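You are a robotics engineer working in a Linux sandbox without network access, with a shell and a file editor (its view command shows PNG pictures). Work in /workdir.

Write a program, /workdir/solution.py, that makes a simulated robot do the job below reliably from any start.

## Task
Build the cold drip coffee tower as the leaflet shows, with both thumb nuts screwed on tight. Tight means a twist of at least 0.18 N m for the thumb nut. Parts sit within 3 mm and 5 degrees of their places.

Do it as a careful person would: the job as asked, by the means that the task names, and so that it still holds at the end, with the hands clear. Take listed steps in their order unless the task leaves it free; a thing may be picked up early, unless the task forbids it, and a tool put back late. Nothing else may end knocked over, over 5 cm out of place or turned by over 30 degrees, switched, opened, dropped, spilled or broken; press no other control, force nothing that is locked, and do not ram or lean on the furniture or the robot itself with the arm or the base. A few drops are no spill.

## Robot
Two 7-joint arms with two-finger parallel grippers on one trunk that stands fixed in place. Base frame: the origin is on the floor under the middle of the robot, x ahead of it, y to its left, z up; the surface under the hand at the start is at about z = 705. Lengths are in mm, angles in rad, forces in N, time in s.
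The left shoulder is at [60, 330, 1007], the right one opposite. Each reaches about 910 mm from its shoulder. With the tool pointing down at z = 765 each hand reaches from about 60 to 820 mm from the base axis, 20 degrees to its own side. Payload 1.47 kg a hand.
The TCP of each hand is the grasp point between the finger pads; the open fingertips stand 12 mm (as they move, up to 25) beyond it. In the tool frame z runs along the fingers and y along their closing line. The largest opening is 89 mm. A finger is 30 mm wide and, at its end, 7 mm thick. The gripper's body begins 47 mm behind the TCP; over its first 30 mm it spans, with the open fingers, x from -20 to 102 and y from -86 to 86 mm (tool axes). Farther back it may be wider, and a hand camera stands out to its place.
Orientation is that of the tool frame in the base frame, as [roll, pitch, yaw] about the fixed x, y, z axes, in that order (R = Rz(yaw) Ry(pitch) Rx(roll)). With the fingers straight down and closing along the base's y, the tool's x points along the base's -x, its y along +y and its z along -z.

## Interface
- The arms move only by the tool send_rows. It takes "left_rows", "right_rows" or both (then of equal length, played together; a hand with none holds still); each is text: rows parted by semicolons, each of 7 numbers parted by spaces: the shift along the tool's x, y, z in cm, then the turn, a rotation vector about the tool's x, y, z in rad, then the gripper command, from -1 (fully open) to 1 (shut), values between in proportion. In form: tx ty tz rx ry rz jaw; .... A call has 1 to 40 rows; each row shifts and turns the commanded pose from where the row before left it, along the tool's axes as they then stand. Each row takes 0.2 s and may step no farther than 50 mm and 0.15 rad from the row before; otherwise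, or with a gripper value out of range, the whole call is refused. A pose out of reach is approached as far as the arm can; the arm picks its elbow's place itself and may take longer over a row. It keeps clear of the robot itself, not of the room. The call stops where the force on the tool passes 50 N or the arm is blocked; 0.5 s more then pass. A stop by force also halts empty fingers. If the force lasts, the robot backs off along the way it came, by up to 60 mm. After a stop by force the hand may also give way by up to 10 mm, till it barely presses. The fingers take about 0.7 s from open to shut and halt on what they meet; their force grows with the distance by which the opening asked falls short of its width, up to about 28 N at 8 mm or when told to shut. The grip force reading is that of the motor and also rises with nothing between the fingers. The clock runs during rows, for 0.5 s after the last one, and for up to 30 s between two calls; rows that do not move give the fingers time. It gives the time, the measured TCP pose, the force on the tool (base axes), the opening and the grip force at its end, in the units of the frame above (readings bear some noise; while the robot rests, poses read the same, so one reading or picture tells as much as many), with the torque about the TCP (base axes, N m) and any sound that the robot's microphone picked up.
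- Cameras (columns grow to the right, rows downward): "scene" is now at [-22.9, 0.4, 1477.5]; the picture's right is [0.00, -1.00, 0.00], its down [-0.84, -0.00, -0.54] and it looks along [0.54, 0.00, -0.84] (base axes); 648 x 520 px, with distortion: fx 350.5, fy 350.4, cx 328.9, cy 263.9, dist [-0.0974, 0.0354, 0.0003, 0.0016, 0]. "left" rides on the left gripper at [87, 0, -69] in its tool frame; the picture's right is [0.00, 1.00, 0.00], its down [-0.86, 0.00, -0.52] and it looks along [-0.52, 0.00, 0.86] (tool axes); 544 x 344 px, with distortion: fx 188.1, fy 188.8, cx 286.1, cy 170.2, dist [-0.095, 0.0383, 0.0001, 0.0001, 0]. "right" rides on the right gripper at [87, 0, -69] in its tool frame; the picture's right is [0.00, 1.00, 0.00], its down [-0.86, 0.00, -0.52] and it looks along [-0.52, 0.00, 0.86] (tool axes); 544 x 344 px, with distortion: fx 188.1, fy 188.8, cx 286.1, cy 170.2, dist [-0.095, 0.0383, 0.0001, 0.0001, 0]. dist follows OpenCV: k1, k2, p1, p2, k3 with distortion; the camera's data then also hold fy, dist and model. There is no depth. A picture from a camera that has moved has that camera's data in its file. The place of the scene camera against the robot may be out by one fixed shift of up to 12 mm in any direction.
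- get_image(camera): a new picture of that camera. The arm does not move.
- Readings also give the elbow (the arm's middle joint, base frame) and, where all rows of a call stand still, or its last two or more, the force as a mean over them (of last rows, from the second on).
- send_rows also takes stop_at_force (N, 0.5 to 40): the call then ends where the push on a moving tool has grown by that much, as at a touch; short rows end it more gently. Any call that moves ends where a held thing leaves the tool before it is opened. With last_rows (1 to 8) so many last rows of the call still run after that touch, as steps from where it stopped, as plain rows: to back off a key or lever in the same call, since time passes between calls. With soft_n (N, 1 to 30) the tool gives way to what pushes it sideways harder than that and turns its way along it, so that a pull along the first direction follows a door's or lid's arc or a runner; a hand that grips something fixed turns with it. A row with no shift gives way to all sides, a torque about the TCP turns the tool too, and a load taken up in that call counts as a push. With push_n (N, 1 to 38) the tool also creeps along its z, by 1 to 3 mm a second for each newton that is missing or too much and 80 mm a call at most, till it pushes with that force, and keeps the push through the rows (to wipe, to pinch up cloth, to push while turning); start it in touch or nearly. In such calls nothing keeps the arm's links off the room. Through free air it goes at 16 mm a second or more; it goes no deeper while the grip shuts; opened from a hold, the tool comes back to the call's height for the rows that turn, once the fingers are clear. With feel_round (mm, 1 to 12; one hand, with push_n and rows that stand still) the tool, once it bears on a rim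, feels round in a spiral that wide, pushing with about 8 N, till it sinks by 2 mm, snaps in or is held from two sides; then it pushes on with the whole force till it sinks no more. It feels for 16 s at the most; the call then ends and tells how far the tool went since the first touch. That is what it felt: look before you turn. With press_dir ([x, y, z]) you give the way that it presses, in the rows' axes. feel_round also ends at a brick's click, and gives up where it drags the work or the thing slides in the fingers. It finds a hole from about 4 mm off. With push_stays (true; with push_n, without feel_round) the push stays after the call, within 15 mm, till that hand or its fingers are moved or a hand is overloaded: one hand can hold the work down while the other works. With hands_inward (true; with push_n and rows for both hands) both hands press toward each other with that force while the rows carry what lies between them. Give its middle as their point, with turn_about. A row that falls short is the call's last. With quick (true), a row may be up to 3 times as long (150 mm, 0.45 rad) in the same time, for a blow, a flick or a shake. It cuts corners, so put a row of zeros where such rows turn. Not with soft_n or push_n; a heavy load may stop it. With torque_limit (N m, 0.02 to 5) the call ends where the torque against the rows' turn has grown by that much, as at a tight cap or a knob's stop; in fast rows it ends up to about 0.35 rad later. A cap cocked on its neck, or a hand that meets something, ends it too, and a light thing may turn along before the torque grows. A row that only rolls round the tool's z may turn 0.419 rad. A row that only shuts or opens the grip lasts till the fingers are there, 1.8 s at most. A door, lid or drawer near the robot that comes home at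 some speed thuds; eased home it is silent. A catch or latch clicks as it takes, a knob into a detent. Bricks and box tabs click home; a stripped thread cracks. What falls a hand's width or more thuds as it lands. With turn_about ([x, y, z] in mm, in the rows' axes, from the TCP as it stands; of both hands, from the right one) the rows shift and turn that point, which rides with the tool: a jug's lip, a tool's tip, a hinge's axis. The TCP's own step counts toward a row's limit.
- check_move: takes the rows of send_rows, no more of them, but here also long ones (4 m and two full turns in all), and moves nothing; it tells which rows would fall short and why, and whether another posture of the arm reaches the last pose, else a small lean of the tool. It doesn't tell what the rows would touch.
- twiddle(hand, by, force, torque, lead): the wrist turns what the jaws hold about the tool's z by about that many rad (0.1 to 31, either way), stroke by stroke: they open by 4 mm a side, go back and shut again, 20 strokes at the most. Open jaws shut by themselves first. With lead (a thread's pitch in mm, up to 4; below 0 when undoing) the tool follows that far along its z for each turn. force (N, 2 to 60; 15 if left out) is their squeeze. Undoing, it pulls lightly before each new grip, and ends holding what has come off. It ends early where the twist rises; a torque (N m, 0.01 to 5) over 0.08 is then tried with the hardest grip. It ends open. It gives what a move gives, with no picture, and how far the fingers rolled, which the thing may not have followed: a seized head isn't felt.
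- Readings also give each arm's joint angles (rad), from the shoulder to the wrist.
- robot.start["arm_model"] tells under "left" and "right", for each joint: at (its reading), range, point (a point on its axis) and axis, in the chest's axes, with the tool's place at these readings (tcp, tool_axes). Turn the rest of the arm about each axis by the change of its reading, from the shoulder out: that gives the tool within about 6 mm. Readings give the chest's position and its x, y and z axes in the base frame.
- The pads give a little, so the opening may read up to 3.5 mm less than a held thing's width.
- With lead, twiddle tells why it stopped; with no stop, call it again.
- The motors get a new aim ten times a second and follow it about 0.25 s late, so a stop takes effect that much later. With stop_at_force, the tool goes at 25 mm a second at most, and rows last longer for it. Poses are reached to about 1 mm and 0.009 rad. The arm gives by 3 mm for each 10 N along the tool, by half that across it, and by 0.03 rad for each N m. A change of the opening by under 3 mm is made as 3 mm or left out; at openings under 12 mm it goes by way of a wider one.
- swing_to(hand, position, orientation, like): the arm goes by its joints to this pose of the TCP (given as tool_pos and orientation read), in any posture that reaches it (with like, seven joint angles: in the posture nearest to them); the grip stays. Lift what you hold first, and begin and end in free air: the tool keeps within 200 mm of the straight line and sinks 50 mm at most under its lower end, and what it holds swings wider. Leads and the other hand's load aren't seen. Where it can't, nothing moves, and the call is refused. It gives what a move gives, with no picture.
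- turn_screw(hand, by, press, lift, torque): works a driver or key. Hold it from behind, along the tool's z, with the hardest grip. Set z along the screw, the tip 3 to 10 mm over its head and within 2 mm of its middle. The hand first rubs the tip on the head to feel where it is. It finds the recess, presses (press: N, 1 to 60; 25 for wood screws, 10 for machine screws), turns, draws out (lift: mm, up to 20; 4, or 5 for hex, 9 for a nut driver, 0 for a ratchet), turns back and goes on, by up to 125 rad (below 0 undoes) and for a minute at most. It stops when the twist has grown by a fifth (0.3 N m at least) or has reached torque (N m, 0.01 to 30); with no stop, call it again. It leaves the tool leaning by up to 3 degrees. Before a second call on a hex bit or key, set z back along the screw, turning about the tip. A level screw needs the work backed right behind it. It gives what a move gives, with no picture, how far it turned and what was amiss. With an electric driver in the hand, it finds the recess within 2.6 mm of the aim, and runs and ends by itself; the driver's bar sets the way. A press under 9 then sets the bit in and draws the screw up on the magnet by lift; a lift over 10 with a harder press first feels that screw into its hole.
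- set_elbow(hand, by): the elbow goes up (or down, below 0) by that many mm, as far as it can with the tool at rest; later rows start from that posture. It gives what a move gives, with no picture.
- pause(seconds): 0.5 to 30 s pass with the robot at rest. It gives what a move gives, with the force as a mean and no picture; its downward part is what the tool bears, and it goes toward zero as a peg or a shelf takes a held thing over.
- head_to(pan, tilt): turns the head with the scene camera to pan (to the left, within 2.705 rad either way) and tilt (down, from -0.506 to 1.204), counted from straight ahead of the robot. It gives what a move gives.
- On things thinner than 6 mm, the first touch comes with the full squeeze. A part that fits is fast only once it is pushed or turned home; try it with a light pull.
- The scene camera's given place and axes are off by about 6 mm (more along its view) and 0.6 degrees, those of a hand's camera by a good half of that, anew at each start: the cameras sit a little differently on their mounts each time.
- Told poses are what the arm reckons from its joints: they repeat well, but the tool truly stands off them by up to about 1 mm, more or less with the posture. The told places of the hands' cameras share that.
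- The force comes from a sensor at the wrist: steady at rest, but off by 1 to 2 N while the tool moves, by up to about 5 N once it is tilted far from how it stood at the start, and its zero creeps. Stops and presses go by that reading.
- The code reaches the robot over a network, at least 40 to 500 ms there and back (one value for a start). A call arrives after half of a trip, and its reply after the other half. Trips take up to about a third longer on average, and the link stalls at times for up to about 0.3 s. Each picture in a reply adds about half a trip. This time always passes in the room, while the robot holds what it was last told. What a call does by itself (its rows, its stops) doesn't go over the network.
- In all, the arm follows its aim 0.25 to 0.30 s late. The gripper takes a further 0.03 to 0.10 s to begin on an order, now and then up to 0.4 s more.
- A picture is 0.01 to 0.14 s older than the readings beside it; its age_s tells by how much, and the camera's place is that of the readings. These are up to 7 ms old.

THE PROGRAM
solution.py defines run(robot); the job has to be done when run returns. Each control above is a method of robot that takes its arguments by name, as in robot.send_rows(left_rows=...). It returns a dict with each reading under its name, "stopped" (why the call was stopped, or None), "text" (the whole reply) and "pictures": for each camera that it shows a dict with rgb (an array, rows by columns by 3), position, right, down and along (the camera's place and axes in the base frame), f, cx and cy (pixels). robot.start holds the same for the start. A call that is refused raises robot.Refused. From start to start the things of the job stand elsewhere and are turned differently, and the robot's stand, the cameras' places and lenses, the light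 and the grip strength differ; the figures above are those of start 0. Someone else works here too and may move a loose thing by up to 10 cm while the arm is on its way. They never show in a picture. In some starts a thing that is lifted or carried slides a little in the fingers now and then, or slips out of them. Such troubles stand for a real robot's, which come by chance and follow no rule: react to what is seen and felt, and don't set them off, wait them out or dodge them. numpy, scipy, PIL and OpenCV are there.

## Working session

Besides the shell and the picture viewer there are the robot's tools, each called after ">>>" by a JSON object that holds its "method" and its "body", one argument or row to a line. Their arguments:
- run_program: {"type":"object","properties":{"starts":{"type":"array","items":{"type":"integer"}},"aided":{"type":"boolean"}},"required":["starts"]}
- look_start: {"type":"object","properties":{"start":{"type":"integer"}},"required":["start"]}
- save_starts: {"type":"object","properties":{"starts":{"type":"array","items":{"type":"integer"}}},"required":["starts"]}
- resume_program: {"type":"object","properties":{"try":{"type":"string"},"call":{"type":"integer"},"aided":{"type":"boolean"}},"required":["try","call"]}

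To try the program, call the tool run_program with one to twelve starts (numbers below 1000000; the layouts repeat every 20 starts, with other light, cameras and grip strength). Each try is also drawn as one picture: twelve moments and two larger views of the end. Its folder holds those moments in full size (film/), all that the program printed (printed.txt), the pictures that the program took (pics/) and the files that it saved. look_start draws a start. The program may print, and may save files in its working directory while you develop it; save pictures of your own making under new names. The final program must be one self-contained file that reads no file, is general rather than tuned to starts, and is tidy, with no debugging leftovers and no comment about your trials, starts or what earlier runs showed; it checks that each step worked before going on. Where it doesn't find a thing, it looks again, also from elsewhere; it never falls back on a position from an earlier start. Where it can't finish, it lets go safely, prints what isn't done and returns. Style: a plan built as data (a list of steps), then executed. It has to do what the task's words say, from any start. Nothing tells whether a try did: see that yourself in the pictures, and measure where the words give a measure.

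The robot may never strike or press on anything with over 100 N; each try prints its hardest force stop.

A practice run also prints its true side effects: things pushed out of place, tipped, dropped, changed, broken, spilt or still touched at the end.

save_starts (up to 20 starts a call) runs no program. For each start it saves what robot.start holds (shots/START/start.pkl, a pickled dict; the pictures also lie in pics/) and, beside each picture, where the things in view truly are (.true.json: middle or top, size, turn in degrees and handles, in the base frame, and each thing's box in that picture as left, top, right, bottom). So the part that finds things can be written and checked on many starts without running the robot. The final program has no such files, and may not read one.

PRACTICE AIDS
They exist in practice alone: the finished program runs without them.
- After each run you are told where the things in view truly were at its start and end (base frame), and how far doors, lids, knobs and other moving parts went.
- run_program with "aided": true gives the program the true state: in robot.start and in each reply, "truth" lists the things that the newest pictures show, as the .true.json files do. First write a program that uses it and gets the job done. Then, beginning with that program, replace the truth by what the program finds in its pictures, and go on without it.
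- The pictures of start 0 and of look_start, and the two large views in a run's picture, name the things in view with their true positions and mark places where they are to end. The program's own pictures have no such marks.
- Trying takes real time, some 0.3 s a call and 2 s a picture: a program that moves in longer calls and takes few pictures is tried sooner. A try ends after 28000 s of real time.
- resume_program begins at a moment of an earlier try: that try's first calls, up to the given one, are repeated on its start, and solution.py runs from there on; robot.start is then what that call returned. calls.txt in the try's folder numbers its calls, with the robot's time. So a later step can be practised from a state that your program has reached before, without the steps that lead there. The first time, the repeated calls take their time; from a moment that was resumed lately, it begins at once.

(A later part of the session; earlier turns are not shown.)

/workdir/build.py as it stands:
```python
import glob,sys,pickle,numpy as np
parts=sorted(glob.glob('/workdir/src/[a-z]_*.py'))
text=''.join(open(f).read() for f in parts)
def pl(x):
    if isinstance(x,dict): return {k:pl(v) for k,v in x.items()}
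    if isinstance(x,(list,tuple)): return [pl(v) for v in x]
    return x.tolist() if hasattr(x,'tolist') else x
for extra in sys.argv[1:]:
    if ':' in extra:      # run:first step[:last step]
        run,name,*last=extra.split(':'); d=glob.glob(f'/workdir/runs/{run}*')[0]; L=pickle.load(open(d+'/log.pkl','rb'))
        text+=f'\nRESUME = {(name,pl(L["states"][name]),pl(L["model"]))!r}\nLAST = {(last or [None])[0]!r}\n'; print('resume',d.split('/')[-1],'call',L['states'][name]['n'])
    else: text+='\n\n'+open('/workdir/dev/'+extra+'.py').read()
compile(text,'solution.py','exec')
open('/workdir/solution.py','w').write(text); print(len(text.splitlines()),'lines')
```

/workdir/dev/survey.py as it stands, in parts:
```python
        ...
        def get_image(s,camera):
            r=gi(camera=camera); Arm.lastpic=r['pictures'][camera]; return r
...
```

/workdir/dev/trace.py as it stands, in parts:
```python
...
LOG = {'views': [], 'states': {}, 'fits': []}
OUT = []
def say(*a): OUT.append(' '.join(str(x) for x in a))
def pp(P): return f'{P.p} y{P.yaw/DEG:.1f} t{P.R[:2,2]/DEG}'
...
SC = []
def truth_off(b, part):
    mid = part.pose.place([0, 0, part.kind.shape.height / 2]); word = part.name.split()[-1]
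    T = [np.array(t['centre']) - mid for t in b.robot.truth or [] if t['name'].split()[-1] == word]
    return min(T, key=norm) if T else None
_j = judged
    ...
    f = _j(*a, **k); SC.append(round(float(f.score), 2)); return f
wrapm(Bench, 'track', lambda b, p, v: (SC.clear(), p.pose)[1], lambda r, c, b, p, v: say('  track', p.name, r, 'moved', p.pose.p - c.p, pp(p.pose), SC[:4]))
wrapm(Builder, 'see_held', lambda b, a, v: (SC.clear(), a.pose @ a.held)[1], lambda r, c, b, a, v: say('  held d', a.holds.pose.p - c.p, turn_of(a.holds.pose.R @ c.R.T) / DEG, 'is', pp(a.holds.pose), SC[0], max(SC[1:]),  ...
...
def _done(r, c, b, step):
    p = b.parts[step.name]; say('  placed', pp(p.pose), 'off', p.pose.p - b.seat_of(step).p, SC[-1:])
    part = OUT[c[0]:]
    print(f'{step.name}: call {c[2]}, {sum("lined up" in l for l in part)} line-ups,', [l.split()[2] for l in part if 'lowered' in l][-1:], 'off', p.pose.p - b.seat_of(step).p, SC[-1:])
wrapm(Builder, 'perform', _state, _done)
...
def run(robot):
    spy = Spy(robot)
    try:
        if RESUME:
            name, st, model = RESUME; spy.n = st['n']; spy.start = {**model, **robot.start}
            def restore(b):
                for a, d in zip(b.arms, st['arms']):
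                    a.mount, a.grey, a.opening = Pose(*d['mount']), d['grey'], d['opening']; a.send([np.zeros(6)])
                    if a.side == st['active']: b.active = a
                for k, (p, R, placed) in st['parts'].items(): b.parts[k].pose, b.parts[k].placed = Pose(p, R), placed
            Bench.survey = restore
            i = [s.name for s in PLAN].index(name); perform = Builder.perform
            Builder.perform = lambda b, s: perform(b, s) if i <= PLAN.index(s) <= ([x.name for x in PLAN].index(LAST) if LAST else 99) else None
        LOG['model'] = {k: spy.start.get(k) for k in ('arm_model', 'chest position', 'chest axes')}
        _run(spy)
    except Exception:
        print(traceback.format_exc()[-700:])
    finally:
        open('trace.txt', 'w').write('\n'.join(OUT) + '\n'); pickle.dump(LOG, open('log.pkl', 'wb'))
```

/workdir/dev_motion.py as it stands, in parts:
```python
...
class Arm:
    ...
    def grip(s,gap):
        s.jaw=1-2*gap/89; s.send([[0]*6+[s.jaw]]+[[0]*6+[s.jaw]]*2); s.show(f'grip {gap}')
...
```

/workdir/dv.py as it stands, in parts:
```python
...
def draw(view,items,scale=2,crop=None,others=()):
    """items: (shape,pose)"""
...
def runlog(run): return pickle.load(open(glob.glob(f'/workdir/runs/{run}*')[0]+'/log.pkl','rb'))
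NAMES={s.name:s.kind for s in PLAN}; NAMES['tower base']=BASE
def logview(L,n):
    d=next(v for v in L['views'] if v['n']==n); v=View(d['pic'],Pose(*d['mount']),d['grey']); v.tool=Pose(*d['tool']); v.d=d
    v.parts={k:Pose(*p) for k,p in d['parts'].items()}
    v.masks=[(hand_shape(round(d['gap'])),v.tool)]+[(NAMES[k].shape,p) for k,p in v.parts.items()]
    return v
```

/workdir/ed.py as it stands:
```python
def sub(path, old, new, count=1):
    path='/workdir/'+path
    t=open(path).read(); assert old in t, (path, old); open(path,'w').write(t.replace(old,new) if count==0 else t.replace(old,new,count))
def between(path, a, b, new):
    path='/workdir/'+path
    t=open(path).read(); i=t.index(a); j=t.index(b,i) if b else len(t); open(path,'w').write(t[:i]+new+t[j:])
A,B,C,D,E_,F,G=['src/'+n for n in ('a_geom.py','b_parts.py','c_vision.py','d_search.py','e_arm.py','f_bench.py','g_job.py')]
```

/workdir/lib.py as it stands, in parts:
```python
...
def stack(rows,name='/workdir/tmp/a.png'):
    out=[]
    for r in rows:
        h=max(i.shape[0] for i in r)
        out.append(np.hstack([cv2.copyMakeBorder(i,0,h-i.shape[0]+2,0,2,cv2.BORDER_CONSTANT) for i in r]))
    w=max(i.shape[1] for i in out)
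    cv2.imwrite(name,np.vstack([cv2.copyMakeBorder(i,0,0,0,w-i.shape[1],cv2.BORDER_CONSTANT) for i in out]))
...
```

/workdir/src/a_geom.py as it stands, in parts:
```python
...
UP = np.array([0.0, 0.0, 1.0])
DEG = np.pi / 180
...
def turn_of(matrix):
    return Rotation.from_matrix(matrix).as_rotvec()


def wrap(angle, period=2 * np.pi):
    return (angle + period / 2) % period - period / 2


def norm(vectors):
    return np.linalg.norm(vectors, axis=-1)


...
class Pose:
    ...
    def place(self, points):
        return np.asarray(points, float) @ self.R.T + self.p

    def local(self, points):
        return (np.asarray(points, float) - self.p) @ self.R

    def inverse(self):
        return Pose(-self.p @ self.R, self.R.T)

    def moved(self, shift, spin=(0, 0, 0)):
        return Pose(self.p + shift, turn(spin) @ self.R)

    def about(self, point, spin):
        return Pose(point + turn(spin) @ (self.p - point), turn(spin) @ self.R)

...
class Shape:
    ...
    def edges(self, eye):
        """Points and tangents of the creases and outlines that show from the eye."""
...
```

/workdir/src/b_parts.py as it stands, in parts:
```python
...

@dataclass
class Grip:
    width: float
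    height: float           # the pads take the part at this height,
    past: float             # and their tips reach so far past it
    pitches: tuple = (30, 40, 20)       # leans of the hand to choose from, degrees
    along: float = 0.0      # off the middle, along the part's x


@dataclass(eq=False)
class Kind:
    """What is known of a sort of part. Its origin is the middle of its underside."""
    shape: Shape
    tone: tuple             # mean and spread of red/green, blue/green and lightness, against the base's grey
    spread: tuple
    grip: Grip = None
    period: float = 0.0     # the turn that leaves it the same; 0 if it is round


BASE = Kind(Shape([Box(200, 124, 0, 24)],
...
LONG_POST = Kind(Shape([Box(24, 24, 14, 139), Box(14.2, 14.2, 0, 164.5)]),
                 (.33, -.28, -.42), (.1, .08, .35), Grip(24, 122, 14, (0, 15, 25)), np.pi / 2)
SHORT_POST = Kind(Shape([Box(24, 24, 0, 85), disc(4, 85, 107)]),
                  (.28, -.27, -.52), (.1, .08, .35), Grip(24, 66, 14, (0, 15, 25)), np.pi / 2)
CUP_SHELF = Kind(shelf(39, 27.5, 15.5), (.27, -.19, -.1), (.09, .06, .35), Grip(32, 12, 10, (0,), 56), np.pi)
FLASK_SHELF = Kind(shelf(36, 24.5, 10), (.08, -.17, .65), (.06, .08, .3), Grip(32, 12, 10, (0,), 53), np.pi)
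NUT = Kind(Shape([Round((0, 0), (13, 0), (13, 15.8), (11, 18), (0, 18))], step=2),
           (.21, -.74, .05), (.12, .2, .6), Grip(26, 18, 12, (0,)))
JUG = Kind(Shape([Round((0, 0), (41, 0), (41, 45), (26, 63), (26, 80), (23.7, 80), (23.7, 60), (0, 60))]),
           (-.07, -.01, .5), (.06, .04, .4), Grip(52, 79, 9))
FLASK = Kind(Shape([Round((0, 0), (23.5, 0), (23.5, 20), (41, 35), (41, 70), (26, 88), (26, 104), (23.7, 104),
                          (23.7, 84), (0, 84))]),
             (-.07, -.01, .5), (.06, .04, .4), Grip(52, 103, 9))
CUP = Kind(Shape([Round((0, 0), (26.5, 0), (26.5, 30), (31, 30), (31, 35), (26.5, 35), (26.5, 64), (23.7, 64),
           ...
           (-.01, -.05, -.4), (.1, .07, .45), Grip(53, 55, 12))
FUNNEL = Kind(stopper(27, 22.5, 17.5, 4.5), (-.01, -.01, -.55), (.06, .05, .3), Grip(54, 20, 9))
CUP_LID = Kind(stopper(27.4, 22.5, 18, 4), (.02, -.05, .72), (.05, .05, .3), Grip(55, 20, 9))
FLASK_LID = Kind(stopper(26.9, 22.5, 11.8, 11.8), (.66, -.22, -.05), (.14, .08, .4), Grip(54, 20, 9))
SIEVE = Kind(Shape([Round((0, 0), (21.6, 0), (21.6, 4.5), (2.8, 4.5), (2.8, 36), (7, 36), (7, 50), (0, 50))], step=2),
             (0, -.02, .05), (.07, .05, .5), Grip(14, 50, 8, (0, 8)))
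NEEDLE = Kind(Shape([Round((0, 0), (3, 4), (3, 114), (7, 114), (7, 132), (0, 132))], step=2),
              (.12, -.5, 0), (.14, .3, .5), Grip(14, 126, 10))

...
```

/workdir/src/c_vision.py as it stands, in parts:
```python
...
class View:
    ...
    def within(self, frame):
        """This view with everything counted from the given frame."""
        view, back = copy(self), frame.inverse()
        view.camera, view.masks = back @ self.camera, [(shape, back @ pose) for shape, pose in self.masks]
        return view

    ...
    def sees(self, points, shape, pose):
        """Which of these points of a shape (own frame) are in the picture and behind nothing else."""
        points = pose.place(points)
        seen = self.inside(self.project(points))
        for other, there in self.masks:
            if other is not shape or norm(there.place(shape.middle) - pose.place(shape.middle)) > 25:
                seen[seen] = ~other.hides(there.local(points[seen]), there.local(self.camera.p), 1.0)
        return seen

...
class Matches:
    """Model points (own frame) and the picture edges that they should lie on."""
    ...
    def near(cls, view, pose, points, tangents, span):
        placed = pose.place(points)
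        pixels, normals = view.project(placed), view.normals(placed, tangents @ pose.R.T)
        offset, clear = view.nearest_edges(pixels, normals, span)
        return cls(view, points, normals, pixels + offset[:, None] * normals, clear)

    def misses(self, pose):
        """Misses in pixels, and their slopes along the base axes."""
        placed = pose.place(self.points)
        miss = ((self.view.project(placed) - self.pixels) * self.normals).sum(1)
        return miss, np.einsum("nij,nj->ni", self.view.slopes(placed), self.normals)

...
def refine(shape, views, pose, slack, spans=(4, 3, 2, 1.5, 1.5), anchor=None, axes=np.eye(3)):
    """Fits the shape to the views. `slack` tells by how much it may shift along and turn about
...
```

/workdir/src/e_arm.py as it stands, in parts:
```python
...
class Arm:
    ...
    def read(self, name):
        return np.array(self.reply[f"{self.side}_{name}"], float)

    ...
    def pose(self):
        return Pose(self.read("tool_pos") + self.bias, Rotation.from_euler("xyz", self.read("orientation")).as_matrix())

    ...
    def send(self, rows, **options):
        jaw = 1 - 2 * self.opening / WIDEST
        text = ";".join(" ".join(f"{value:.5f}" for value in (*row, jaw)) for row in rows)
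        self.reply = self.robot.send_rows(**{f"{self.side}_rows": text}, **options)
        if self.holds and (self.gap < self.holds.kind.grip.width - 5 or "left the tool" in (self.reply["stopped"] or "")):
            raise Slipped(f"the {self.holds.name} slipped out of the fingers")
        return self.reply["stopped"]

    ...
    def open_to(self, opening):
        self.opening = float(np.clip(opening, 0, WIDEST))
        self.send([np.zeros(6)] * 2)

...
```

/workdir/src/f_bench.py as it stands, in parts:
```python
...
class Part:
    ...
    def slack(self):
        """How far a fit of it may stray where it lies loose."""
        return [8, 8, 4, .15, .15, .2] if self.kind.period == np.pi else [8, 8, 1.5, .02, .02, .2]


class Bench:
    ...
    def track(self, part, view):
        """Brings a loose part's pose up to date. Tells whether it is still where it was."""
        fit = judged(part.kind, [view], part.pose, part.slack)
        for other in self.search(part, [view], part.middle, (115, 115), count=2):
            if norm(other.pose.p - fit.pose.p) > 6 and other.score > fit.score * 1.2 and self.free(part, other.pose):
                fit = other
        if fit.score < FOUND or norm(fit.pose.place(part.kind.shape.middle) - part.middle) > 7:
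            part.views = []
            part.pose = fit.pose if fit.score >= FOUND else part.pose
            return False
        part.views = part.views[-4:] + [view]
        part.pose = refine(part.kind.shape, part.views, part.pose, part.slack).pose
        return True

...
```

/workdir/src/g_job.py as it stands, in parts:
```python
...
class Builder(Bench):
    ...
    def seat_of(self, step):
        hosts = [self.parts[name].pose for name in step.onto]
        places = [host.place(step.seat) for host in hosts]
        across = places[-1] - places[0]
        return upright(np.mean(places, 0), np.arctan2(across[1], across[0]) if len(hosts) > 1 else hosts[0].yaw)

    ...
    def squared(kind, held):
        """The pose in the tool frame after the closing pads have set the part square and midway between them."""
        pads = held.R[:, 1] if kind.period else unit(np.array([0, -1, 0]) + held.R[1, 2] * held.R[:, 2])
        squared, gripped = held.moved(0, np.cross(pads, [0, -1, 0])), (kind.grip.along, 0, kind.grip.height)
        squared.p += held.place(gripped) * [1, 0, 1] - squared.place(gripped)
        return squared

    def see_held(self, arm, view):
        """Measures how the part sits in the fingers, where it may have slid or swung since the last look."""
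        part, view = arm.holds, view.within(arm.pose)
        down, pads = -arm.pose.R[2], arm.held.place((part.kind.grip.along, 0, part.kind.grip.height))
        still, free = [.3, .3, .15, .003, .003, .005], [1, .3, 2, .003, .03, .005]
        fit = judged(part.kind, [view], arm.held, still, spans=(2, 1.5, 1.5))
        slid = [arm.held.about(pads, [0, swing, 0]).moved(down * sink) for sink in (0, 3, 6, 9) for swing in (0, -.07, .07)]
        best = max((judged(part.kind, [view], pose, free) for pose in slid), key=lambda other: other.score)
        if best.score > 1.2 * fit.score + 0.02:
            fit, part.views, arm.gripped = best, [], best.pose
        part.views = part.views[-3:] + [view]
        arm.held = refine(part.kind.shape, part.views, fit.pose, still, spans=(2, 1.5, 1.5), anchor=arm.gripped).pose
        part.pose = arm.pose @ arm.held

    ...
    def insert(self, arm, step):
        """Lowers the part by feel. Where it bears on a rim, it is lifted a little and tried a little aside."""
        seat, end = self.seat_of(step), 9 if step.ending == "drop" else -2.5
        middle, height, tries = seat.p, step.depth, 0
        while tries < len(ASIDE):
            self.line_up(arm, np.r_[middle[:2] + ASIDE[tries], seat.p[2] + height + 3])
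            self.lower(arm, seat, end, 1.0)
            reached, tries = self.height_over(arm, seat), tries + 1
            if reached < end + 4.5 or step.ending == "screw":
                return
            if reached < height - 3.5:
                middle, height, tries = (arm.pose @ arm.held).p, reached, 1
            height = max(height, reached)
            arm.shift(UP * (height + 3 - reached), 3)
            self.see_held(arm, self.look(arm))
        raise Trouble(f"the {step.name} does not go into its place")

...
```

```bash
cd /workdir && python3 - <<'E'
from ed import *
sub(B,'''    along: float = 0.0      # off the middle, along the part's x
''','''    along: float = 0.0      # off the middle, along the part's x
    sinks: tuple = (0, 3, 6, 9)         # the slides down the pads that the hand's camera can tell apart
''')
sub(B,'''    period: float = 0.0     # the turn that leaves it the same; 0 if it is round
''','''    period: float = 0.0     # the turn that leaves it the same; 0 if it is round
    lean: float = 0.002     # how far it may lean where it lies
''')
sub(B,'(0, 15, 25)), np.pi / 2)\nSHORT','(0, 15, 25)), np.pi / 2, .01)\nSHORT')
sub(B,'56), np.pi)','56), np.pi, .15)'); sub(B,'53), np.pi)','53), np.pi, .15)')
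sub(B,'Grip(14, 126, 10))','Grip(14, 126, 10, sinks=(0,)), lean=.02)')
sub(B,'Grip(52, 79, 9)','Grip(52, 80.5, 12)'); sub(B,'Grip(52, 103, 9)','Grip(52, 105, 12)')
sub(B,'Grip(54, 20, 9)','Grip(54, 18.5, 9)',0); sub(B,'Grip(55, 20, 9)','Grip(55, 18.5, 9)'); sub(B,'Grip(26, 18, 12,','Grip(26, 18, 14,')
sub(B,'Grip(14, 50, 8,','Grip(14, 50, 10,')
sub(G,'9 if step.ending','11 if step.ending')
sub(F,'''        return [8, 8, 4, .15, .15, .2] if self.kind.period == np.pi else [8, 8, 1.5, .02, .02, .2]''',
'''        return np.array([8, 8, 1.5 + 15 * self.kind.lean, self.kind.lean, self.kind.lean, .2])''')
sub(F,'''part.views, part.pose, part.slack).pose
        return True''','''part.views, part.pose, part.slack * [1, 1, .1, 1, 1, 1]).pose
        return True''')
sub(G,'''[1, .3, 2, .003, .03, .005]''','''[1, .3, .2 + max(grip.sinks) / 5, .003, .03, .005]''')
sub(G,'''        down, pads = -arm.pose.R[2], arm.held.place((part.kind.grip.along, 0, part.kind.grip.height))''','''        grip = part.kind.grip
        down, pads = -arm.pose.R[2], arm.held.place((grip.along, 0, grip.height))''')
sub(G,'for sink in (0, 3, 6, 9)','for sink in grip.sinks')
sub('dev/trace.py',"""    T = [np.array(t['centre']) - mid for t in b.robot.truth or [] if t['name'].split()[-1] == word]
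    return min(T, key=norm) if T else None""","""    T = [(np.array(t['centre']) - mid, t['tilt']) for t in b.robot.truth or [] if t['name'].split()[-1] == word and norm(np.array(t['centre']) - mid) < 30]
    return '%s %d' % min(T, key=lambda t: norm(t[0])) if T else None""")
sub('dev/trace.py',"'off', p.pose.p - b.seat_of(step).p, SC[-1:])\n    part","'off', p.pose.p - b.seat_of(step).p, SC[-1:], 'true', truth_off(b, p))\n    part")
sub('dev/trace.py',"pp(p.pose), SC[:4]))","pp(p.pose), SC[:4], 'true', truth_off(b, p)))")
sub('dev/trace.py',"""    print(f'{step.name}: call {c[2]}, {sum("lined up" in l for l in part)} line-ups,', [l.split()[2] for l in part if 'lowered' in l][-1:], 'off', p.pose.p - b.seat_of(step).p, SC[-1:])""",
"""    n = sum("lined up" in l for l in part); slid = sum('SLID' in l for l in part)
    BRIEF.append(f"{step.name.split()[-1]} {[l.split()[2] for l in part if 'lowered' in l][-1]}" + (f' x{n}' if n > 1 else '') + ' slid' * slid)""")
sub('dev/trace.py',"OUT = []","OUT = []; BRIEF = []")
sub('dev/trace.py',"        print(traceback.format_exc()[-700:])\n    finally:\n","        say(traceback.format_exc()); print(traceback.format_exc()[-250:])\n    finally:\n        print(', '.join(BRIEF))\n")
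E
cat > dev/screw.py <<'E'
def _screw(b, a):
    robot = b.robot; y0 = a.pose.p[1]; a.holds, keep = None, a.holds
    def truth(tag, s=None):
        T = robot.get_image(camera='scene').get('truth', []) + robot.get_image(camera='right').get('truth', [])
        T = {(t['name'][:5], t['centre'][2] > 900): (t['centre'], t['yaw'], t['tilt']) for t in T if abs(t['centre'][1] - y0) < 10}
        say(f'SCREW {tag} {a.pose.p} hd {a.pose.yaw / DEG:.1f} j7 {a.read("joint angles")[6]:.1f} F{a.force} T{a.read("ft_torque") * 1000} {(s or "")[:20]} {[v for k, v in sorted(T.items())]}'.replace('.0,', ','))
    def roll(by, step=0.3, lead=1.25, **k):
        n = int(np.ceil(abs(by) / step))
        return a.send([[0, 0, by / n * lead / 2 / np.pi / 10, 0, 0, by / n]] * n + [np.zeros(6)], **k)
    truth('start')
    s = roll(1.5, 0.1, torque_limit=0.1); truth('roll', s)
    for k in range(20):
        a.open_to(34); h = a.pose.yaw; roll(-(1.3 - h), 0.41, 0); a.open_to(0)
        s = roll(2.6, 0.15, torque_limit=0.08)
        if s or k % 4 == 0: truth(f'roll {k}', s)
        if s: break
    for k in range(20):
        roll(0.04, 0.02); truth('tighten')
        if abs(a.read('ft_torque')[2]) > 0.3: break
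    a.open_to(34); truth('open'); a.open_to(0); truth('shut')
    for k in range(5):
        roll(-0.02, 0.02); truth('back')
    a.open_to(34); truth('open'); a.open_to(0); truth('shut')
    for k in range(7):
        roll(0.02, 0.02); truth('again')
    a.holds = keep
Builder.screw = _screw
E
python3 build.py trace screw
```

```text
1234 lines
```

>>> {"method": "run_program", "body": {
  "starts": [0,2],
  "aided": true
}}

```text
start 0: the program ran to its end; ended at 564 s after 362 calls; force stops 0; side effects: cd spreader is still touched; picture: runs/017_start0/film.png
truly, at the start (base frame, mm): tower base middle [462.0, -40.0, 717.0], turned -90.0 degrees; long post middle [575.0, -240.0, 792.0], turned -96.0 degrees; short post middle [560.0, -379.0, 762.0], turned -96.0 degrees; long post middle [568.0, -309.0, 792.0], turned -96.0 degrees; short post middle [552.0, -448.0, 762.0], turned -96.0 degrees; drip jug middle [513.0, 155.0, 749.0], turned -84.0 degrees; jug funnel middle [330.0, 142.0, 719.0], turned -84.0 degrees; cup shelf middle [364.0, -285.0, 723.0], turned 60.0 degrees; grounds cup middle [506.0, 257.0, 741.0], turned -84.0 degrees; sieve disc middle [404.0, 296.0, 734.0], turned -84.0 degrees; cup lid middle [320.0, 237.0, 719.0], turned -84.0 degrees; flask shelf middle [489.0, -295.0, 723.0], turned -96.0 degrees; water flask middle [491.0, 358.0, 761.0], turned -84.0 degrees; valve needle middle [417.0, 198.0, 775.0], turned -84.0 degrees; flask lid middle [310.0, 331.0, 719.0], turned -84.0 degrees; thumb nut middle [388.0, -425.0, 718.0], turned -96.0 degrees
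truly, at the end (base frame, mm): tower base middle [462.0, -40.0, 717.0], turned -90.0 degrees; long post middle [462.0, -110.0, 797.0], turned -180.0 degrees; short post middle [560.0, -379.0, 762.0], turned -96.0 degrees; long post middle [463.0, 30.0, 797.0], turned 0.0 degrees; short post middle [552.0, -448.0, 762.0], turned -96.0 degrees; drip jug middle [462.0, -40.0, 763.0], turned -113.0 degrees; jug funnel middle [462.0, -39.0, 806.0], turned -95.0 degrees; cup shelf middle [463.0, -41.0, 860.0], turned 90.0 degrees; grounds cup middle [462.0, -51.0, 886.0], turned -177.0 degrees; sieve disc middle [462.0, -51.0, 883.0], turned -109.0 degrees; cup lid middle [465.0, -38.0, 941.0], turned -150.0 degrees; flask shelf middle [489.0, -295.0, 723.0], turned -96.0 degrees; water flask middle [491.0, 358.0, 761.0], turned -84.0 degrees; valve needle middle [417.0, 198.0, 775.0], turned -84.0 degrees; flask lid middle [310.0, 331.0, 719.0], turned -84.0 degrees; thumb nut middle [388.0, -425.0, 718.0], turned -96.0 degrees
the jug funnel was not where it had been; trying again
py", line 1096, in carry_out
    self.insert(arm, step)
    ~~~~~~~~~~~^^^^^^^^^^^
  File "solution.py", line 1077, in insert
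    raise Trouble(f"the {step.name} does not go into its place")
<run_path>.Trouble: the cup lid does not go into its place

jug -0.7, funnel -0.1, post 0.3, post -0.6, shelf 0.8, cup -0.9, disc 10.8 slid

start 2: the program ran to its end; ended at 550 s after 359 calls; force stops 0; side effects: cd spreader is still touched; picture: runs/017_start2/film.png
truly, at the start (base frame, mm): tower base middle [503.0, 16.0, 717.0], turned -102.0 degrees; long post middle [536.0, -180.0, 792.0], turned -81.0 degrees; short post middle [558.0, -319.0, 762.0], turned -81.0 degrees; long post middle [547.0, -249.0, 792.0], turned -81.0 degrees; short post middle [569.0, -388.0, 762.0], turned -81.0 degrees; drip jug middle [623.0, 200.0, 749.0], turned -88.0 degrees; jug funnel middle [440.0, 199.0, 719.0], turned -88.0 degrees; cup shelf middle [322.0, -146.0, 721.0], turned 79.0 degrees; grounds cup middle [623.0, 302.0, 741.0], turned -88.0 degrees; sieve disc middle [524.0, 348.0, 734.0], turned -88.0 degrees; cup lid middle [436.0, 294.0, 719.0], turned -88.0 degrees; flask shelf middle [467.0, -257.0, 723.0], turned -81.0 degrees; water flask middle [614.0, 403.0, 761.0], turned -88.0 degrees; valve needle middle [530.0, 249.0, 775.0], turned -88.0 degrees; flask lid middle [432.0, 389.0, 719.0], turned -88.0 degrees; thumb nut middle [405.0, -409.0, 718.0], turned -81.0 degrees
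truly, at the end (base frame, mm): tower base middle [503.0, 16.0, 717.0], turned -102.0 degrees; long post middle [514.0, 85.0, 798.0], turned -12.0 degrees; short post middle [558.0, -319.0, 762.0], turned -81.0 degrees; long post middle [484.0, -52.0, 798.0], turned 78.0 degrees; short post middle [569.0, -388.0, 762.0], turned -81.0 degrees; drip jug middle [503.0, 15.0, 763.0], turned -113.0 degrees; jug funnel middle [502.0, 15.0, 806.0], turned -116.0 degrees; cup shelf middle [496.0, 18.0, 861.0], turned 78.0 degrees; grounds cup middle [483.0, 24.0, 887.0], turned -176.0 degrees; sieve disc middle [484.0, 23.0, 884.0], turned -127.0 degrees; cup lid middle [505.0, 15.0, 925.0], turned -86.0 degrees; flask shelf middle [467.0, -257.0, 723.0], turned -81.0 degrees; water flask middle [614.0, 403.0, 761.0], turned -88.0 degrees; valve needle middle [530.0, 249.0, 775.0], turned -88.0 degrees; flask lid middle [432.0, 389.0, 719.0], turned -88.0 degrees; thumb nut middle [405.0, -409.0, 718.0], turned -81.0 degrees
py", line 1096, in carry_out
    self.insert(arm, step)
    ~~~~~~~~~~~^^^^^^^^^^^
  File "solution.py", line 1077, in insert
    raise Trouble(f"the {step.name} does not go into its place")
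<run_path>.Trouble: the cup lid does not go into its place

jug -1.0, funnel 1.0, post 1.0, post -1.6 x3, shelf 0.4, cup 0.3, disc 10.7 slid
```

```bash
cd /workdir && cat > sec.sh <<'E'
#!/bin/bash
# sec.sh run "step" [all]
f=$(ls -d runs/$1*|head -1)/trace.txt
awk -v s="== $2" 'index($0,"== ")==1{p=index($0,s)==1} p' $f | if [ -n "$3" ]; then cat; else grep -v -E "^   [0-9]+ (send|look|swin)" ; fi | cut -c1-${W:-175}
E
chmod +x sec.sh; for s in 0 2; do ./sec.sh 017_start$s "grounds cup"; ./sec.sh 017_start$s sieve;  done; ./sec.sh 017_start0 sieve all | tail -9
```

```text
== grounds cup at call 197
  choose ('left', 30, 54, -30)
  track grounds cup True moved [0.1 0.2 0. ] [505.6 257.1 707.9] y53.4 t[-0.1 -0. ] [0.56, 0.39, 0.12] true [ 0.5 -0.1  1.1] 0
  track grounds cup True moved [ 0.1  0.1 -0. ] [505.7 257.2 707.8] y58.8 t[-0.2 -0.1] [0.46, 0.21, 0.1] true [ 0.4 -0.2  1.2] 0
  track grounds cup True moved [ 0.1 -0.1 -0.1] [505.8 257.2 707.7] y47.6 t[-0.2 -0. ] [0.46, 0.25, 0.14] true [ 0.4 -0.1  1.3] 0
  held d [-0.3 -0.1 -0.1] [ 0.2 -0.1 -0.1] is [401.9  -5.  909.4] y-30.4 t[0.1 0. ] 0.46 0.47  true [ 1.1 -1.   1.6] 0
  seat d [0.  1.3 0.7] [461.2 -39.8 835.4] y89.6 t[0. 0.] 
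  held d [-0.1  0.1 -0. ] [ 0.1  0.  -0. ] is [461.5 -40.  885.4] y-30.4 t[-0.3 -0.3] 0.45 0.46  true [ 0.7 -0.8  1.6] 1
  seat d [0.2 0.2 0.2] [461.4 -39.6 835.6] y89.9 t[0. 0.] 
  held d [-0.  -0.  -0.1] [ 0.  0. -0.] is [461.7 -39.9 873.5] y-30.4 t[0.2 0.2] 0.43 0.44  true [ 0.2 -0.2  1.5] 0
  seat d [ 0.2  0.2 -0.1] [461.6 -39.3 835.5] y90.1 t[0. 0.] 
  lined up, off [ 0.1 -0.5 -0.6]
  lowered to -0.9 for -2.5 STOP
  placed [462.1 -39.8 834.9] y-29.1 t[-0. -0.] off [ 0.5 -0.5 -0.6] [0.51] true [ 0.9 -0.1  1.1] 0
== sieve disc at call 225
  choose ('left', 0, -5, -29)
  track sieve disc True moved [-0.1 -0.1 -0. ] [403.2 296.8 707.7] y0.4 t[ 0.2 -0.1] [0.55, 0.53, 0.13] true [ 0.8 -0.8  1.3] 0
  track sieve disc True moved [ 0.  -0.2 -0. ] [403.2 296.6 707.6] y-8.0 t[ 0.2 -0.2] [0.5, 0.5, 0.0] true [ 0.7 -0.6  1.4] 0
  track sieve disc True moved [-0.2 -0.  -0.1] [403.  296.6 707.5] y-11.9 t[ 0.2 -0.2] [0.44, 0.44, 0.08] true [ 0.9 -0.5  1.5] 0
  held d [ 2.3 -1.5  3.3] [-1.2 -2.3  0. ] is [402.8  -8.3 946.7] y-29.0 t[-2.5  1.3] 0.29 0.39 SLID true [-0.7  0.7 -1.7] 1
  seat d [ 0.1 -0.  -0.3] [462.2 -39.9 838.6] y-29.1 t[0. 0.] 
  held d [ 0. -0. -0.] [ 0.1 -0.   0. ] is [462.  -39.6 918.2] y-29.3 t[-0.1 -0.2] 0.3 0.34  true [-0.   0.6 -1.2] 2
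  seat d [-0.  -0.1 -0.2] [462.2 -39.9 838.3] y-29.1 t[0. 0.] 
  held d [ 0. -0. -0.] [0. 0. 0.] is [461.8 -39.9 906.1] y-29.3 t[-0.  -0.2] 0.33 0.37  true [-0.8 -0.1 -1.1] 2
  seat d [ 0.1 -0.1  0.1] [462.3 -40.  838.5] y-29.1 t[0. 0.] 
  lined up, off [ 0.1 -0.3 -0.1]
  lowered to 10.8 for 11 
  placed [459.2 -40.7 838.5] y-29.3 t[-0. -0.] off [-3.  -0.6  0. ] [0.08] true [ 2.8 -9.3 19.5] 35
== grounds cup at call 191
  choose ('left', 30, 54, -42)
  track grounds cup True moved [0.  0.1 0.1] [622.6 301.8 708.3] y59.1 t[-0.1  0. ] [0.55, 0.55, 0.19] true [0.5 0.2 0.7] 0
  track grounds cup True moved [0.1 0.  0. ] [622.6 301.9 708.3] y58.2 t[-0.1 -0. ] [0.5, 0.24, 0.08] true [0.4 0.1 0.7] 0
  track grounds cup True moved [0. 0. 0.] [622.7 301.9 708.3] y51.8 t[-0.1 -0. ] [0.45, 0.46, 0.17] true [0.4 0.1 0.7] 0
  held d [-0. -0.  0.] [ 0.1 -0.1 -0.1] is [451.1  62.5 910.7] y-42.4 t[0.1 0.1] 0.47 0.48  true [-0.2  0.4  0.3] 0
  seat d [-0.1  0.5  0.2] [503.7  15.  835.2] y78.0 t[0. 0.] 
  held d [ 0.   0.1 -0. ] [ 0.1 -0.  -0. ] is [503.7  14.4 885.6] y-41.9 t[-0.2 -0.1] 0.48 0.48  true [-0.6  0.6  0.4] 0
  seat d [-0.1  0.1  0.1] [503.6  15.1 835.3] y78.1 t[0. 0.] 
  held d [-0.   0.1 -0.1] [ 0.1  0.  -0. ] is [503.3  15.3 873.2] y-41.9 t[-0.2 -0.2] 0.48 0.48  true [-0.3  0.8  0.8] 0
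  seat d [-0.3  0.3  0. ] [503.3  15.5 835.3] y78.3 t[0. 0.] 
  lined up, off [-0.3 -0.   0.2]
  lowered to 0.3 for -2.5 STOP
  placed [503.2  14.5 834.8] y-39.0 t[-0.  -0.1] off [-0.1 -0.9 -0.5] [0.53] true [-0.2  0.5  1.2] 0
== sieve disc at call 219
  choose ('left', 0, 8, -24)
  track sieve disc True moved [ 0.1  0.1 -0.1] [523.6 347.5 708.7] y3.0 t[0.2 0.1] [0.61, 0.62, 0.0] true [0.4 0.5 0.4] 0
  track sieve disc True moved [ 0.1  0.1 -0.3] [523.7 347.5 708.4] y15.8 t[0.3 0.2] [0.61, 0.61, 0.0] true [0.2 0.4 0.6] 0
  track sieve disc True moved [ 0.2  0.  -0.3] [523.9 347.5 708.1] y2.8 t[0.3 0.1] [0.51, 0.5, 0.0] true [-0.   0.4  0.9] 0
  held d [ 2.8 -1.   2.5] [-0.9 -2.   0. ] is [441.5  41.1 948.1] y-24.2 t[-1.9  1.5] 0.29 0.41 SLID true [-2.7  1.2 -1. ] 0
  seat d [ 0.2  0.1 -0.2] [503.4  14.6 838.6] y-39.0 t[0. 0.] 
  held d [0.1 0.  0. ] [-0.  0. -0.] is [502.5  15.1 918.3] y-23.8 t[ 0.  -0.2] 0.35 0.39  true [-2.5  0.9 -1.3] 2
  seat d [-0.1  0.  -0. ] [503.3  14.6 838.5] y-39.0 t[0. 0.] 
  held d [0.1 0.  0. ] [0. 0. 0.] is [503.9  15.1 906.6] y-23.8 t[ 0.1 -0.1] 0.33 0.36  true [-3.   1.  -1.6] 2
  seat d [0.3 0.1 0. ] [503.6  14.7 838.6] y-39.0 t[0. 0.] 
  lined up, off [ 0.5  0.3 -0.3]
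  lowered to 10.7 for 11 
  placed [503.8  16.4 838.5] y-23.8 t[ 0. -0.] off [ 0.2  1.7 -0. ] [0.18] true [-10.8  -2.4  19.5] 38
  lined up, off [ 0.1 -0.3 -0.1]
   247 send l [461.5 -39.5 923.5] F[ 0.  -0.4 -0.1] T[-10. -50.  10.] gap 13.7 j6 1.1 el 1264 {'stop_at_force': 3}  
   248 send l [461.4 -40.  911.3] F[ 0.   0.  -0.2] T[-20. -30.  10.] gap 13.7 j6 1.1 el 1262 {'stop_at_force': 3}  
  lowered to 10.8 for 11 
   249 send l [461.5 -39.9 911.4] F[-0.3  0.1 -0.2] T[-30. -20.  20.] gap 16.7 j6 1.1 el 1262   
   250 send l [461.3 -39.1 956. ] F[ 0.3  0.  -1.1] T[ 0. 40. 10.] gap 16.7 j6 1.2 el 1269   
   251 send l [461.5 -39.2 955.9] F[0.2 0.  0. ] T[-10.  30.  10.] gap 88.9 j6 1.2 el 1269   
   252 look
  placed [459.2 -40.7 838.5] y-29.3 t[-0. -0.] off [-3.  -0.6  0. ] [0.08] true [ 2.8 -9.3 19.5] 35
```

```bash
cd /workdir && cat > tmp/u6.py <<'E'
import sys; sys.path.insert(0,'/workdir')
from dv import *
row=[]
for run in ('017_start0','017_start2'):
    L=runlog(run); name='sieve disc'
    ns=[v['n'] for v in L['views'] if v['holds']==name]; i=[v['n'] for v in L['views']].index(ns[0])
    v=logview(L,L['views'][i-1]['n']); row.append(draw(v,[(SIEVE.shape,v.parts[name])],6,8))
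    v=logview(L,ns[0]); row.append(draw(v,[(SIEVE.shape,v.parts[name])],6,8))
stack([row])
E
python3 tmp/u6.py
```

```text
(no output)
```

View /workdir/tmp/a.png

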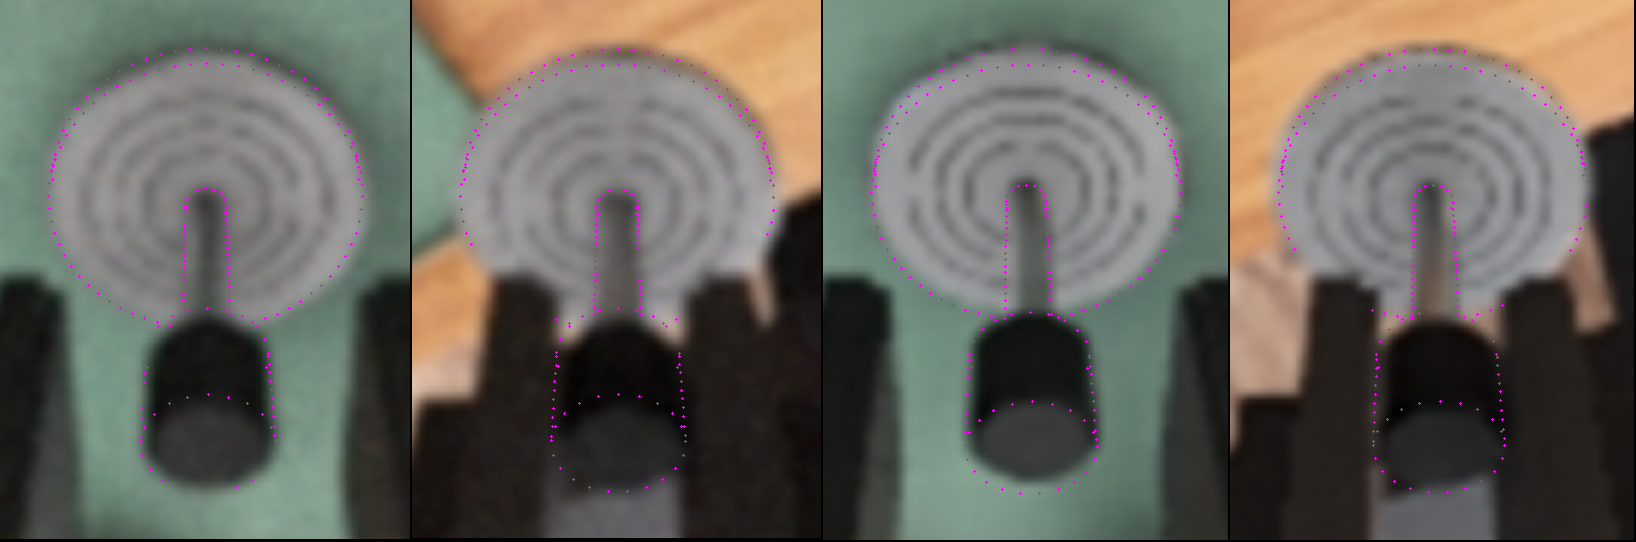

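```bash
cd /workdir && python3 - <<'E'
from ed import *
sub(C,'if other is not shape or','if other.solids is not shape.solids or')
sub(C,'''@dataclass
class Fit:''','''def as_seen(shape, view, pose):
    """The shape with just the edges that this view shows of it, each moved to where it shows."""
    points, tangents = view.edges(shape, pose)
    found = Matches.near(view, pose, points, tangents, 2)
    miss, slope = found.misses(pose)
    points = points - (slope * (miss / (slope ** 2).sum(1))[:, None]) @ pose.R
    clear = np.flatnonzero(found.clear > 0.25)
    kept = clear[np.unique(np.round(found.pixels[clear] / 2), axis=0, return_index=True)[1]]
    seen = copy(shape)
    seen.edges = lambda eye: (points[kept], tangents[kept])
    return seen


@dataclass
class Fit:''')
E
cat > tmp/u7.py <<'E'
import sys; sys.path.insert(0,'/workdir')
from dv import *
def tr(v,name,near):
    T=[t for t in v.d['truth'] if t['name'].split()[-1]==name.split()[-1] and norm(np.array(t['centre'])-near)<40]
    return T and T[0]
for run in sys.argv[1:]:
    L=runlog(run); V=L['views']
    for i,d in enumerate(V):
        name=d['holds']
        if not name or V[i-1]['holds']: continue
        kind=NAMES[name]; grip=kind.grip; v0=logview(L,V[i-1]['n'])
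        P=refine(kind.shape,[v0],v0.parts[name],[1,1,.05,kind.lean/5,kind.lean/5,.02],spans=(2,1.5,1.5)).pose
        if not kind.period: P=P.moved(0,UP*wrap(v0.tool.yaw-P.yaw))
        seen=as_seen(kind.shape,v0,P); held0=Builder.squared(kind,v0.tool.inverse()@P)
        mid=[0,0,kind.shape.height/2]; t0=tr(v0,name,P.place(mid)); b0=t0 and v0.tool.local(t0['centre'])-v0.tool.local(P.place(mid))
        print(run,name,len(seen.edges(0)[0]))
        for d in V[i:i+3]:
            if d['holds']!=name: break
            v=logview(L,d['n']); w=v.within(v.tool); w.masks=[m for m in w.masks if m[0] is not kind.shape]; down=-v.tool.R[2]; pads=held0.place((grip.along,0,grip.height))
            still=refine(seen,[w],held0,[.3,.5,.15,.005,.003,.005],spans=(2,1.5,1.5))
            fits=[refine(seen,[w],held0.about(pads,[0,s,0]).moved(down*k),[1,.5,1.5,.005,.02,.005],spans=(3,2,1.5,1.5)) for k in (0,3,6,9) for s in (0,-.07,.07)]
            f=max(fits,key=lambda f:f.score); t=tr(v,name,v.tool.place(held0.place(mid)))
            A=held0.R.T
            print('    still %.2f'%still.score,'first %.2f'%fits[0].score,'best %.2f'%f.score,'d',np.round(A@(f.pose.place(mid)-held0.place(mid)),1),np.round(turn_of(A@f.pose.R)/DEG,1),'true d',t and t0 and np.round(A@(v.tool.local(t['centre'])-b0-held0.place(mid)),1),t and t['tilt'])
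E
python3 tmp/u7.py 014 015 017_start0 | cut -c1-130
```

```text
014 cup shelf 169
    still 0.58 first 0.59 best 0.59 d [-0.3  0.3 -0.2] [-0.1  0.1 -0.1] true d [ 0.7  0.2 -0.3] 0
    still 0.62 first 0.61 best 0.62 d [-0.5  0.3 -0.4] [-0.   0.1 -0.1] true d [0.7 0.1 0.3] 1
    still 0.66 first 0.65 best 0.65 d [-0.3  0.3 -0.2] [-0.   0.2 -0.1] true d [ 0.5  0.3 -0.3] 0
014 grounds cup 171
    still 0.72 first 0.73 best 0.73 d [ 0.1 -0.5 -0.2] [0.1 0.1 0. ] true d [ 0.  -1.1 -0.3] 1
    still 0.72 first 0.73 best 0.73 d [ 0.1 -0.5 -0.2] [0.1 0.1 0. ] true d [-0.1 -0.9 -0.1] 1
    still 0.71 first 0.72 best 0.72 d [ 0.  -0.5 -0.2] [0.1 0.3 0. ] true d [-0.1 -0.2 -0.4] 0
014 sieve disc 140
    still 0.48 first 0.48 best 0.48 d [-0.  -0.1  0.7] [ 0.1 -0.5  0. ] true d [ 0.3 -0.3  0.1] 1
    still 0.40 first 0.50 best 0.50 d [1.5 0.1 2.6] [ 0.  -0.2  0. ] true d [ 0.1 -0.6  0.9] 1
    still 0.41 first 0.48 best 0.48 d [ 0.5 -0.1  0.8] [-0. -1. -0.] true d [ 1.1 -0.1  0.4] 1
014 cup lid 117
    still 0.73 first 0.73 best 0.73 d [ 0.1 -0.4 -0. ] [-0.  0.  0.] true d [ 0.6 -0.1  0.4] 2
    still 0.75 first 0.76 best 0.76 d [ 0.2 -0.4  0.2] [-0.  -0.3  0. ] true d [-0.  -0.4 -0.5] 2
    still 0.77 first 0.78 best 0.78 d [ 0.1 -0.4  0. ] [-0.  -0.2  0. ] true d [-0.4 -0.  -0.4] 2
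014 first short post 118
    still 0.54 first 0.56 best 0.56 d [-0.8 -0.   0.4] [ 0.  -0.2 -0. ] true d [0.1 0.2 0.8] 0
    still 0.59 first 0.61 best 0.61 d [-0.4 -0.1  0.6] [-0.1 -0.4 -0. ] true d [0.1 0.4 1.4] 1
    still 0.59 first 0.60 best 0.60 d [-0.8 -0.   0.3] [-0.  -0.4 -0. ] true d [-0.5 -0.5  1.2] 1
014 second short post 119
    still 0.28 first 0.28 best 0.40 d [-1.2 -0.  -6.7] [ 0.  -5.2  0. ] true d [ 0.4 -0.4 -3.5] 0
    still 0.22 first 0.25 best 0.40 d [-0.7 -0.1 -6.5] [ 0.  -5.6  0. ] true d [ 0.9 -0.9 -4.2] 0
    still 0.30 first 0.35 best 0.44 d [-1.2  0.1 -5. ] [ 0.2 -0.8  0.1] true d [ 1.  -0.9 -3.4] 1
015 second short post 115
    still 0.41 first 0.41 best 0.41 d [-0.7  0.  -0.1] [ 0.3 -0.6  0. ] true d [ 0.1 -0.8 -0.1] 1
    still 0.34 first 0.36 best 0.38 d [-1.  -0.1 -2.9] [ 0.1 -4.6 -0. ] true d [ 0.6 -0.9  0.3] 0
    still 0.34 first 0.36 best 0.36 d [-1.1 -0.  -0.5] [ 0.2 -0.6  0. ] true d [ 0.5 -1.   0.6] 1
015 flask shelf 195
    still 0.63 first 0.63 best 0.63 d [0.2 0.1 0.2] [-0.   0.  -0.1] true d [ 0.1 -0.1 -0.1] 0
    still 0.65 first 0.65 best 0.65 d [ 0.   0.2 -0.1] [-0.  -0.  -0.1] true d [-0.2 -0.2 -0.6] 0
    still 0.67 first 0.67 best 0.67 d [0.1 0.1 0.1] [-0.   0.1 -0.1] true d [-0.5 -0.3 -0.5] 0
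015 first thumb nut 86
    still 0.60 first 0.62 best 0.63 d [-0.6  0.2 -0.6] [-0.   0.5  0. ] true d [] []
    still 0.61 first 0.63 best 0.63 d [-0.7  0.2 -0.6] [-0.   0.3  0. ] true d [] []
    still 0.60 first 0.60 best 0.60 d [-0.3  0.2 -0.3] [-0.   0.2  0. ] true d [] []
015 second thumb nut 80
    still 0.57 first 0.60 best 0.60 d [-0.1  0.1  0.6] [ 0.   0.5 -0. ] true d [ 0.7 -0.3  0.1] 0
    still 0.64 first 0.66 best 0.66 d [-0.2  0.1  0.4] [ 0.   0.4 -0. ] true d [ 1.  -0.2  0.3] 0
    still 0.58 first 0.63 best 0.63 d [-0.1  0.1  0.5] [ 0.   0.5 -0. ] true d [ 0.9 -0.3  0.3] 1
015 water flask 200
    still 0.70 first 0.70 best 0.70 d [ 0.  -0.5 -0. ] [0.1 0.1 0. ] true d [-0.1 -1.2  0.2] 1
    still 0.68 first 0.68 best 0.68 d [ 0.1 -0.6  0. ] [0.1 0.1 0. ] true d [ 0.2 -0.8  0. ] 0
    still 0.70 first 0.70 best 0.70 d [ 0.1 -0.6  0. ] [0.1 0.1 0. ] true d [ 0.2 -1.1 -0.3] 0
015 valve needle 57
    still 0.45 first 0.46 best 0.46 d [-0.4 -0.2 -2.5] [ 0.1 -0.2  0. ] true d [ 0.3 -1.7 -0.3] 1
    still 0.53 first 0.53 best 0.53 d [-0.  -0.4  0. ] [0.1 0.  0. ] true d [ 0.9 -1.7 -0.6] 1
    still 0.51 first 0.51 best 0.51 d [ 0.1 -0.2 -0.1] [ 0.1 -0.1  0. ] true d [ 0.3 -1.5 -0.6] 4
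015 flask lid 106
    still 0.34 first 0.55 best 0.58 d [-0.3 -0.5 -3.2] [ 0.   0.5 -0. ] true d [-0.8 -0.1 -5.5] 3
    still 0.35 first 0.54 best 0.56 d [-0.5 -0.4 -4.5] [ 0.   0.8 -0. ] true d [-1.3 -0.2 -6.2] 2
    still 0.35 first 0.58 best 0.63 d [-0.3 -0.4 -4.1] [ 0.   0.4 -0. ] true d [-1.2 -1.3 -6.4] 2
017_start0 drip jug 208
    still 0.69 first 0.69 best 0.69 d [-0.1 -0.5 -0.2] [-0.1  0.1  0. ] true d [ 0.2 -0.9 -0.2] 1
    still 0.75 first 0.75 best 0.75 d [-0.  -0.5 -0.1] [-0.1  0.1  0. ] true d [ 0.4 -0.9 -0.1] 0
    still 0.75 first 0.75 best 0.75 d [ 0.  -0.5 -0.1] [-0.1  0.   0. ] true d [-0.2 -0.5 -0. ] 0
017_start0 jug funnel 75
    still 0.53 first 0.54 best 0.54 d [-0.1 -0.3 -0.1] [0.  0.1 0. ] true d [-0.1 -0.9 -0.2] 1
    still 0.51 first 0.51 best 0.51 d [-0.3 -0.3 -0.2] [-0.  0.  0.] true d [ 0.6 -1.1  0. ] 0
    still 0.50 first 0.50 best 0.50 d [-0.2 -0.3 -0.1] [-0. -0.  0.] true d [ 0.2 -0.7  0.3] 1
017_start0 first long post 120
    still 0.71 first 0.72 best 0.72 d [-0.1  0.2 -0. ] [0.  0.1 0. ] true d [0.8 2.3 0.6] 0
    still 0.67 first 0.70 best 0.70 d [-0.4  0.2 -0.2] [0.  0.2 0. ] true d [0.7 1.5 0.1] 0
    still 0.67 first 0.70 best 0.70 d [-0.4  0.2 -0.2] [0.  0.2 0. ] true d [0.3 2.1 0.1] 0
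017_start0 second long post 125
    still 0.61 first 0.62 best 0.62 d [-0.3  0.  -0.4] [-0.3 -0.2 -0.1] true d [-0.5 -1.6  0.6] 1
    still 0.60 first 0.61 best 0.61 d [-0.2  0.  -0.1] [-0.3  0.1 -0.1] true d [-1.2 -1.9  0.9] 0
    still 0.59 first 0.60 best 0.60 d [-0.3 -0.  -0.2] [-0.3 -0.  -0.1] true d [-1.1 -2.   0.8] 1
017_start0 cup shelf 166
    still 0.55 first 0.58 best 0.58 d [-0.6  0.4 -0.5] [-0.  -0.2 -0. ] true d [-1.2 -0.5  0.8] 1
    still 0.55 first 0.56 best 0.56 d [-0.5  0.3 -0.4] [ 0.  -0.3  0. ] true d [-1.3 -0.3  0.7] 1
    still 0.53 first 0.57 best 0.57 d [-0.5  0.4 -0.6] [ 0.  -0.4 -0. ] true d [-0.7 -0.3  0.3] 1
017_start0 grounds cup 177
    still 0.58 first 0.59 best 0.59 d [-0.2 -0.4  0.1] [0.2 0.2 0. ] true d [ 1.1 -0.4  0.1] 0
    still 0.59 first 0.60 best 0.60 d [-0.2 -0.4  0.2] [0.1 0.3 0. ] true d [ 0.7 -0.4  0.1] 1
    still 0.59 first 0.59 best 0.59 d [-0.1 -0.4  0.1] [0.1 0.2 0. ] true d [-0.1 -0.3 -0.1] 0
017_start0 sieve disc 135
    still 0.43 first 0.44 best 0.44 d [-0.2 -0.1  0.6] [ 0.1  0.9 -0. ] true d [-0.4  0.5 -0.1] 1
    still 0.35 first 0.41 best 0.42 d [-0.4 -0.6 -1.1] [ 0.2 -1.7  0. ] true d [0.4 0.7 0.4] 2
    still 0.41 first 0.45 best 0.45 d [-0.  -0.3 -0.6] [ 0.2 -1.7  0. ] true d [ 0.1 -0.3  0.4] 2
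017_start0 cup lid 118
    still 0.53 first 0.55 best 0.55 d [ 0.1 -0.2  0.7] [-0.   0.5  0. ] true d [ 1.1 -0.4 -0.1] 0
    still 0.61 first 0.63 best 0.63 d [ 0.1 -0.2  0.6] [-0.   0.6  0. ] true d [ 0.7 -0.6 -0.4] 1
    still 0.23 first 0.26 best 0.26 d [-0.6 -0.5  0.9] [0.  0.3 0. ] true d [ 0.3 -0.3 10.9] 2
```

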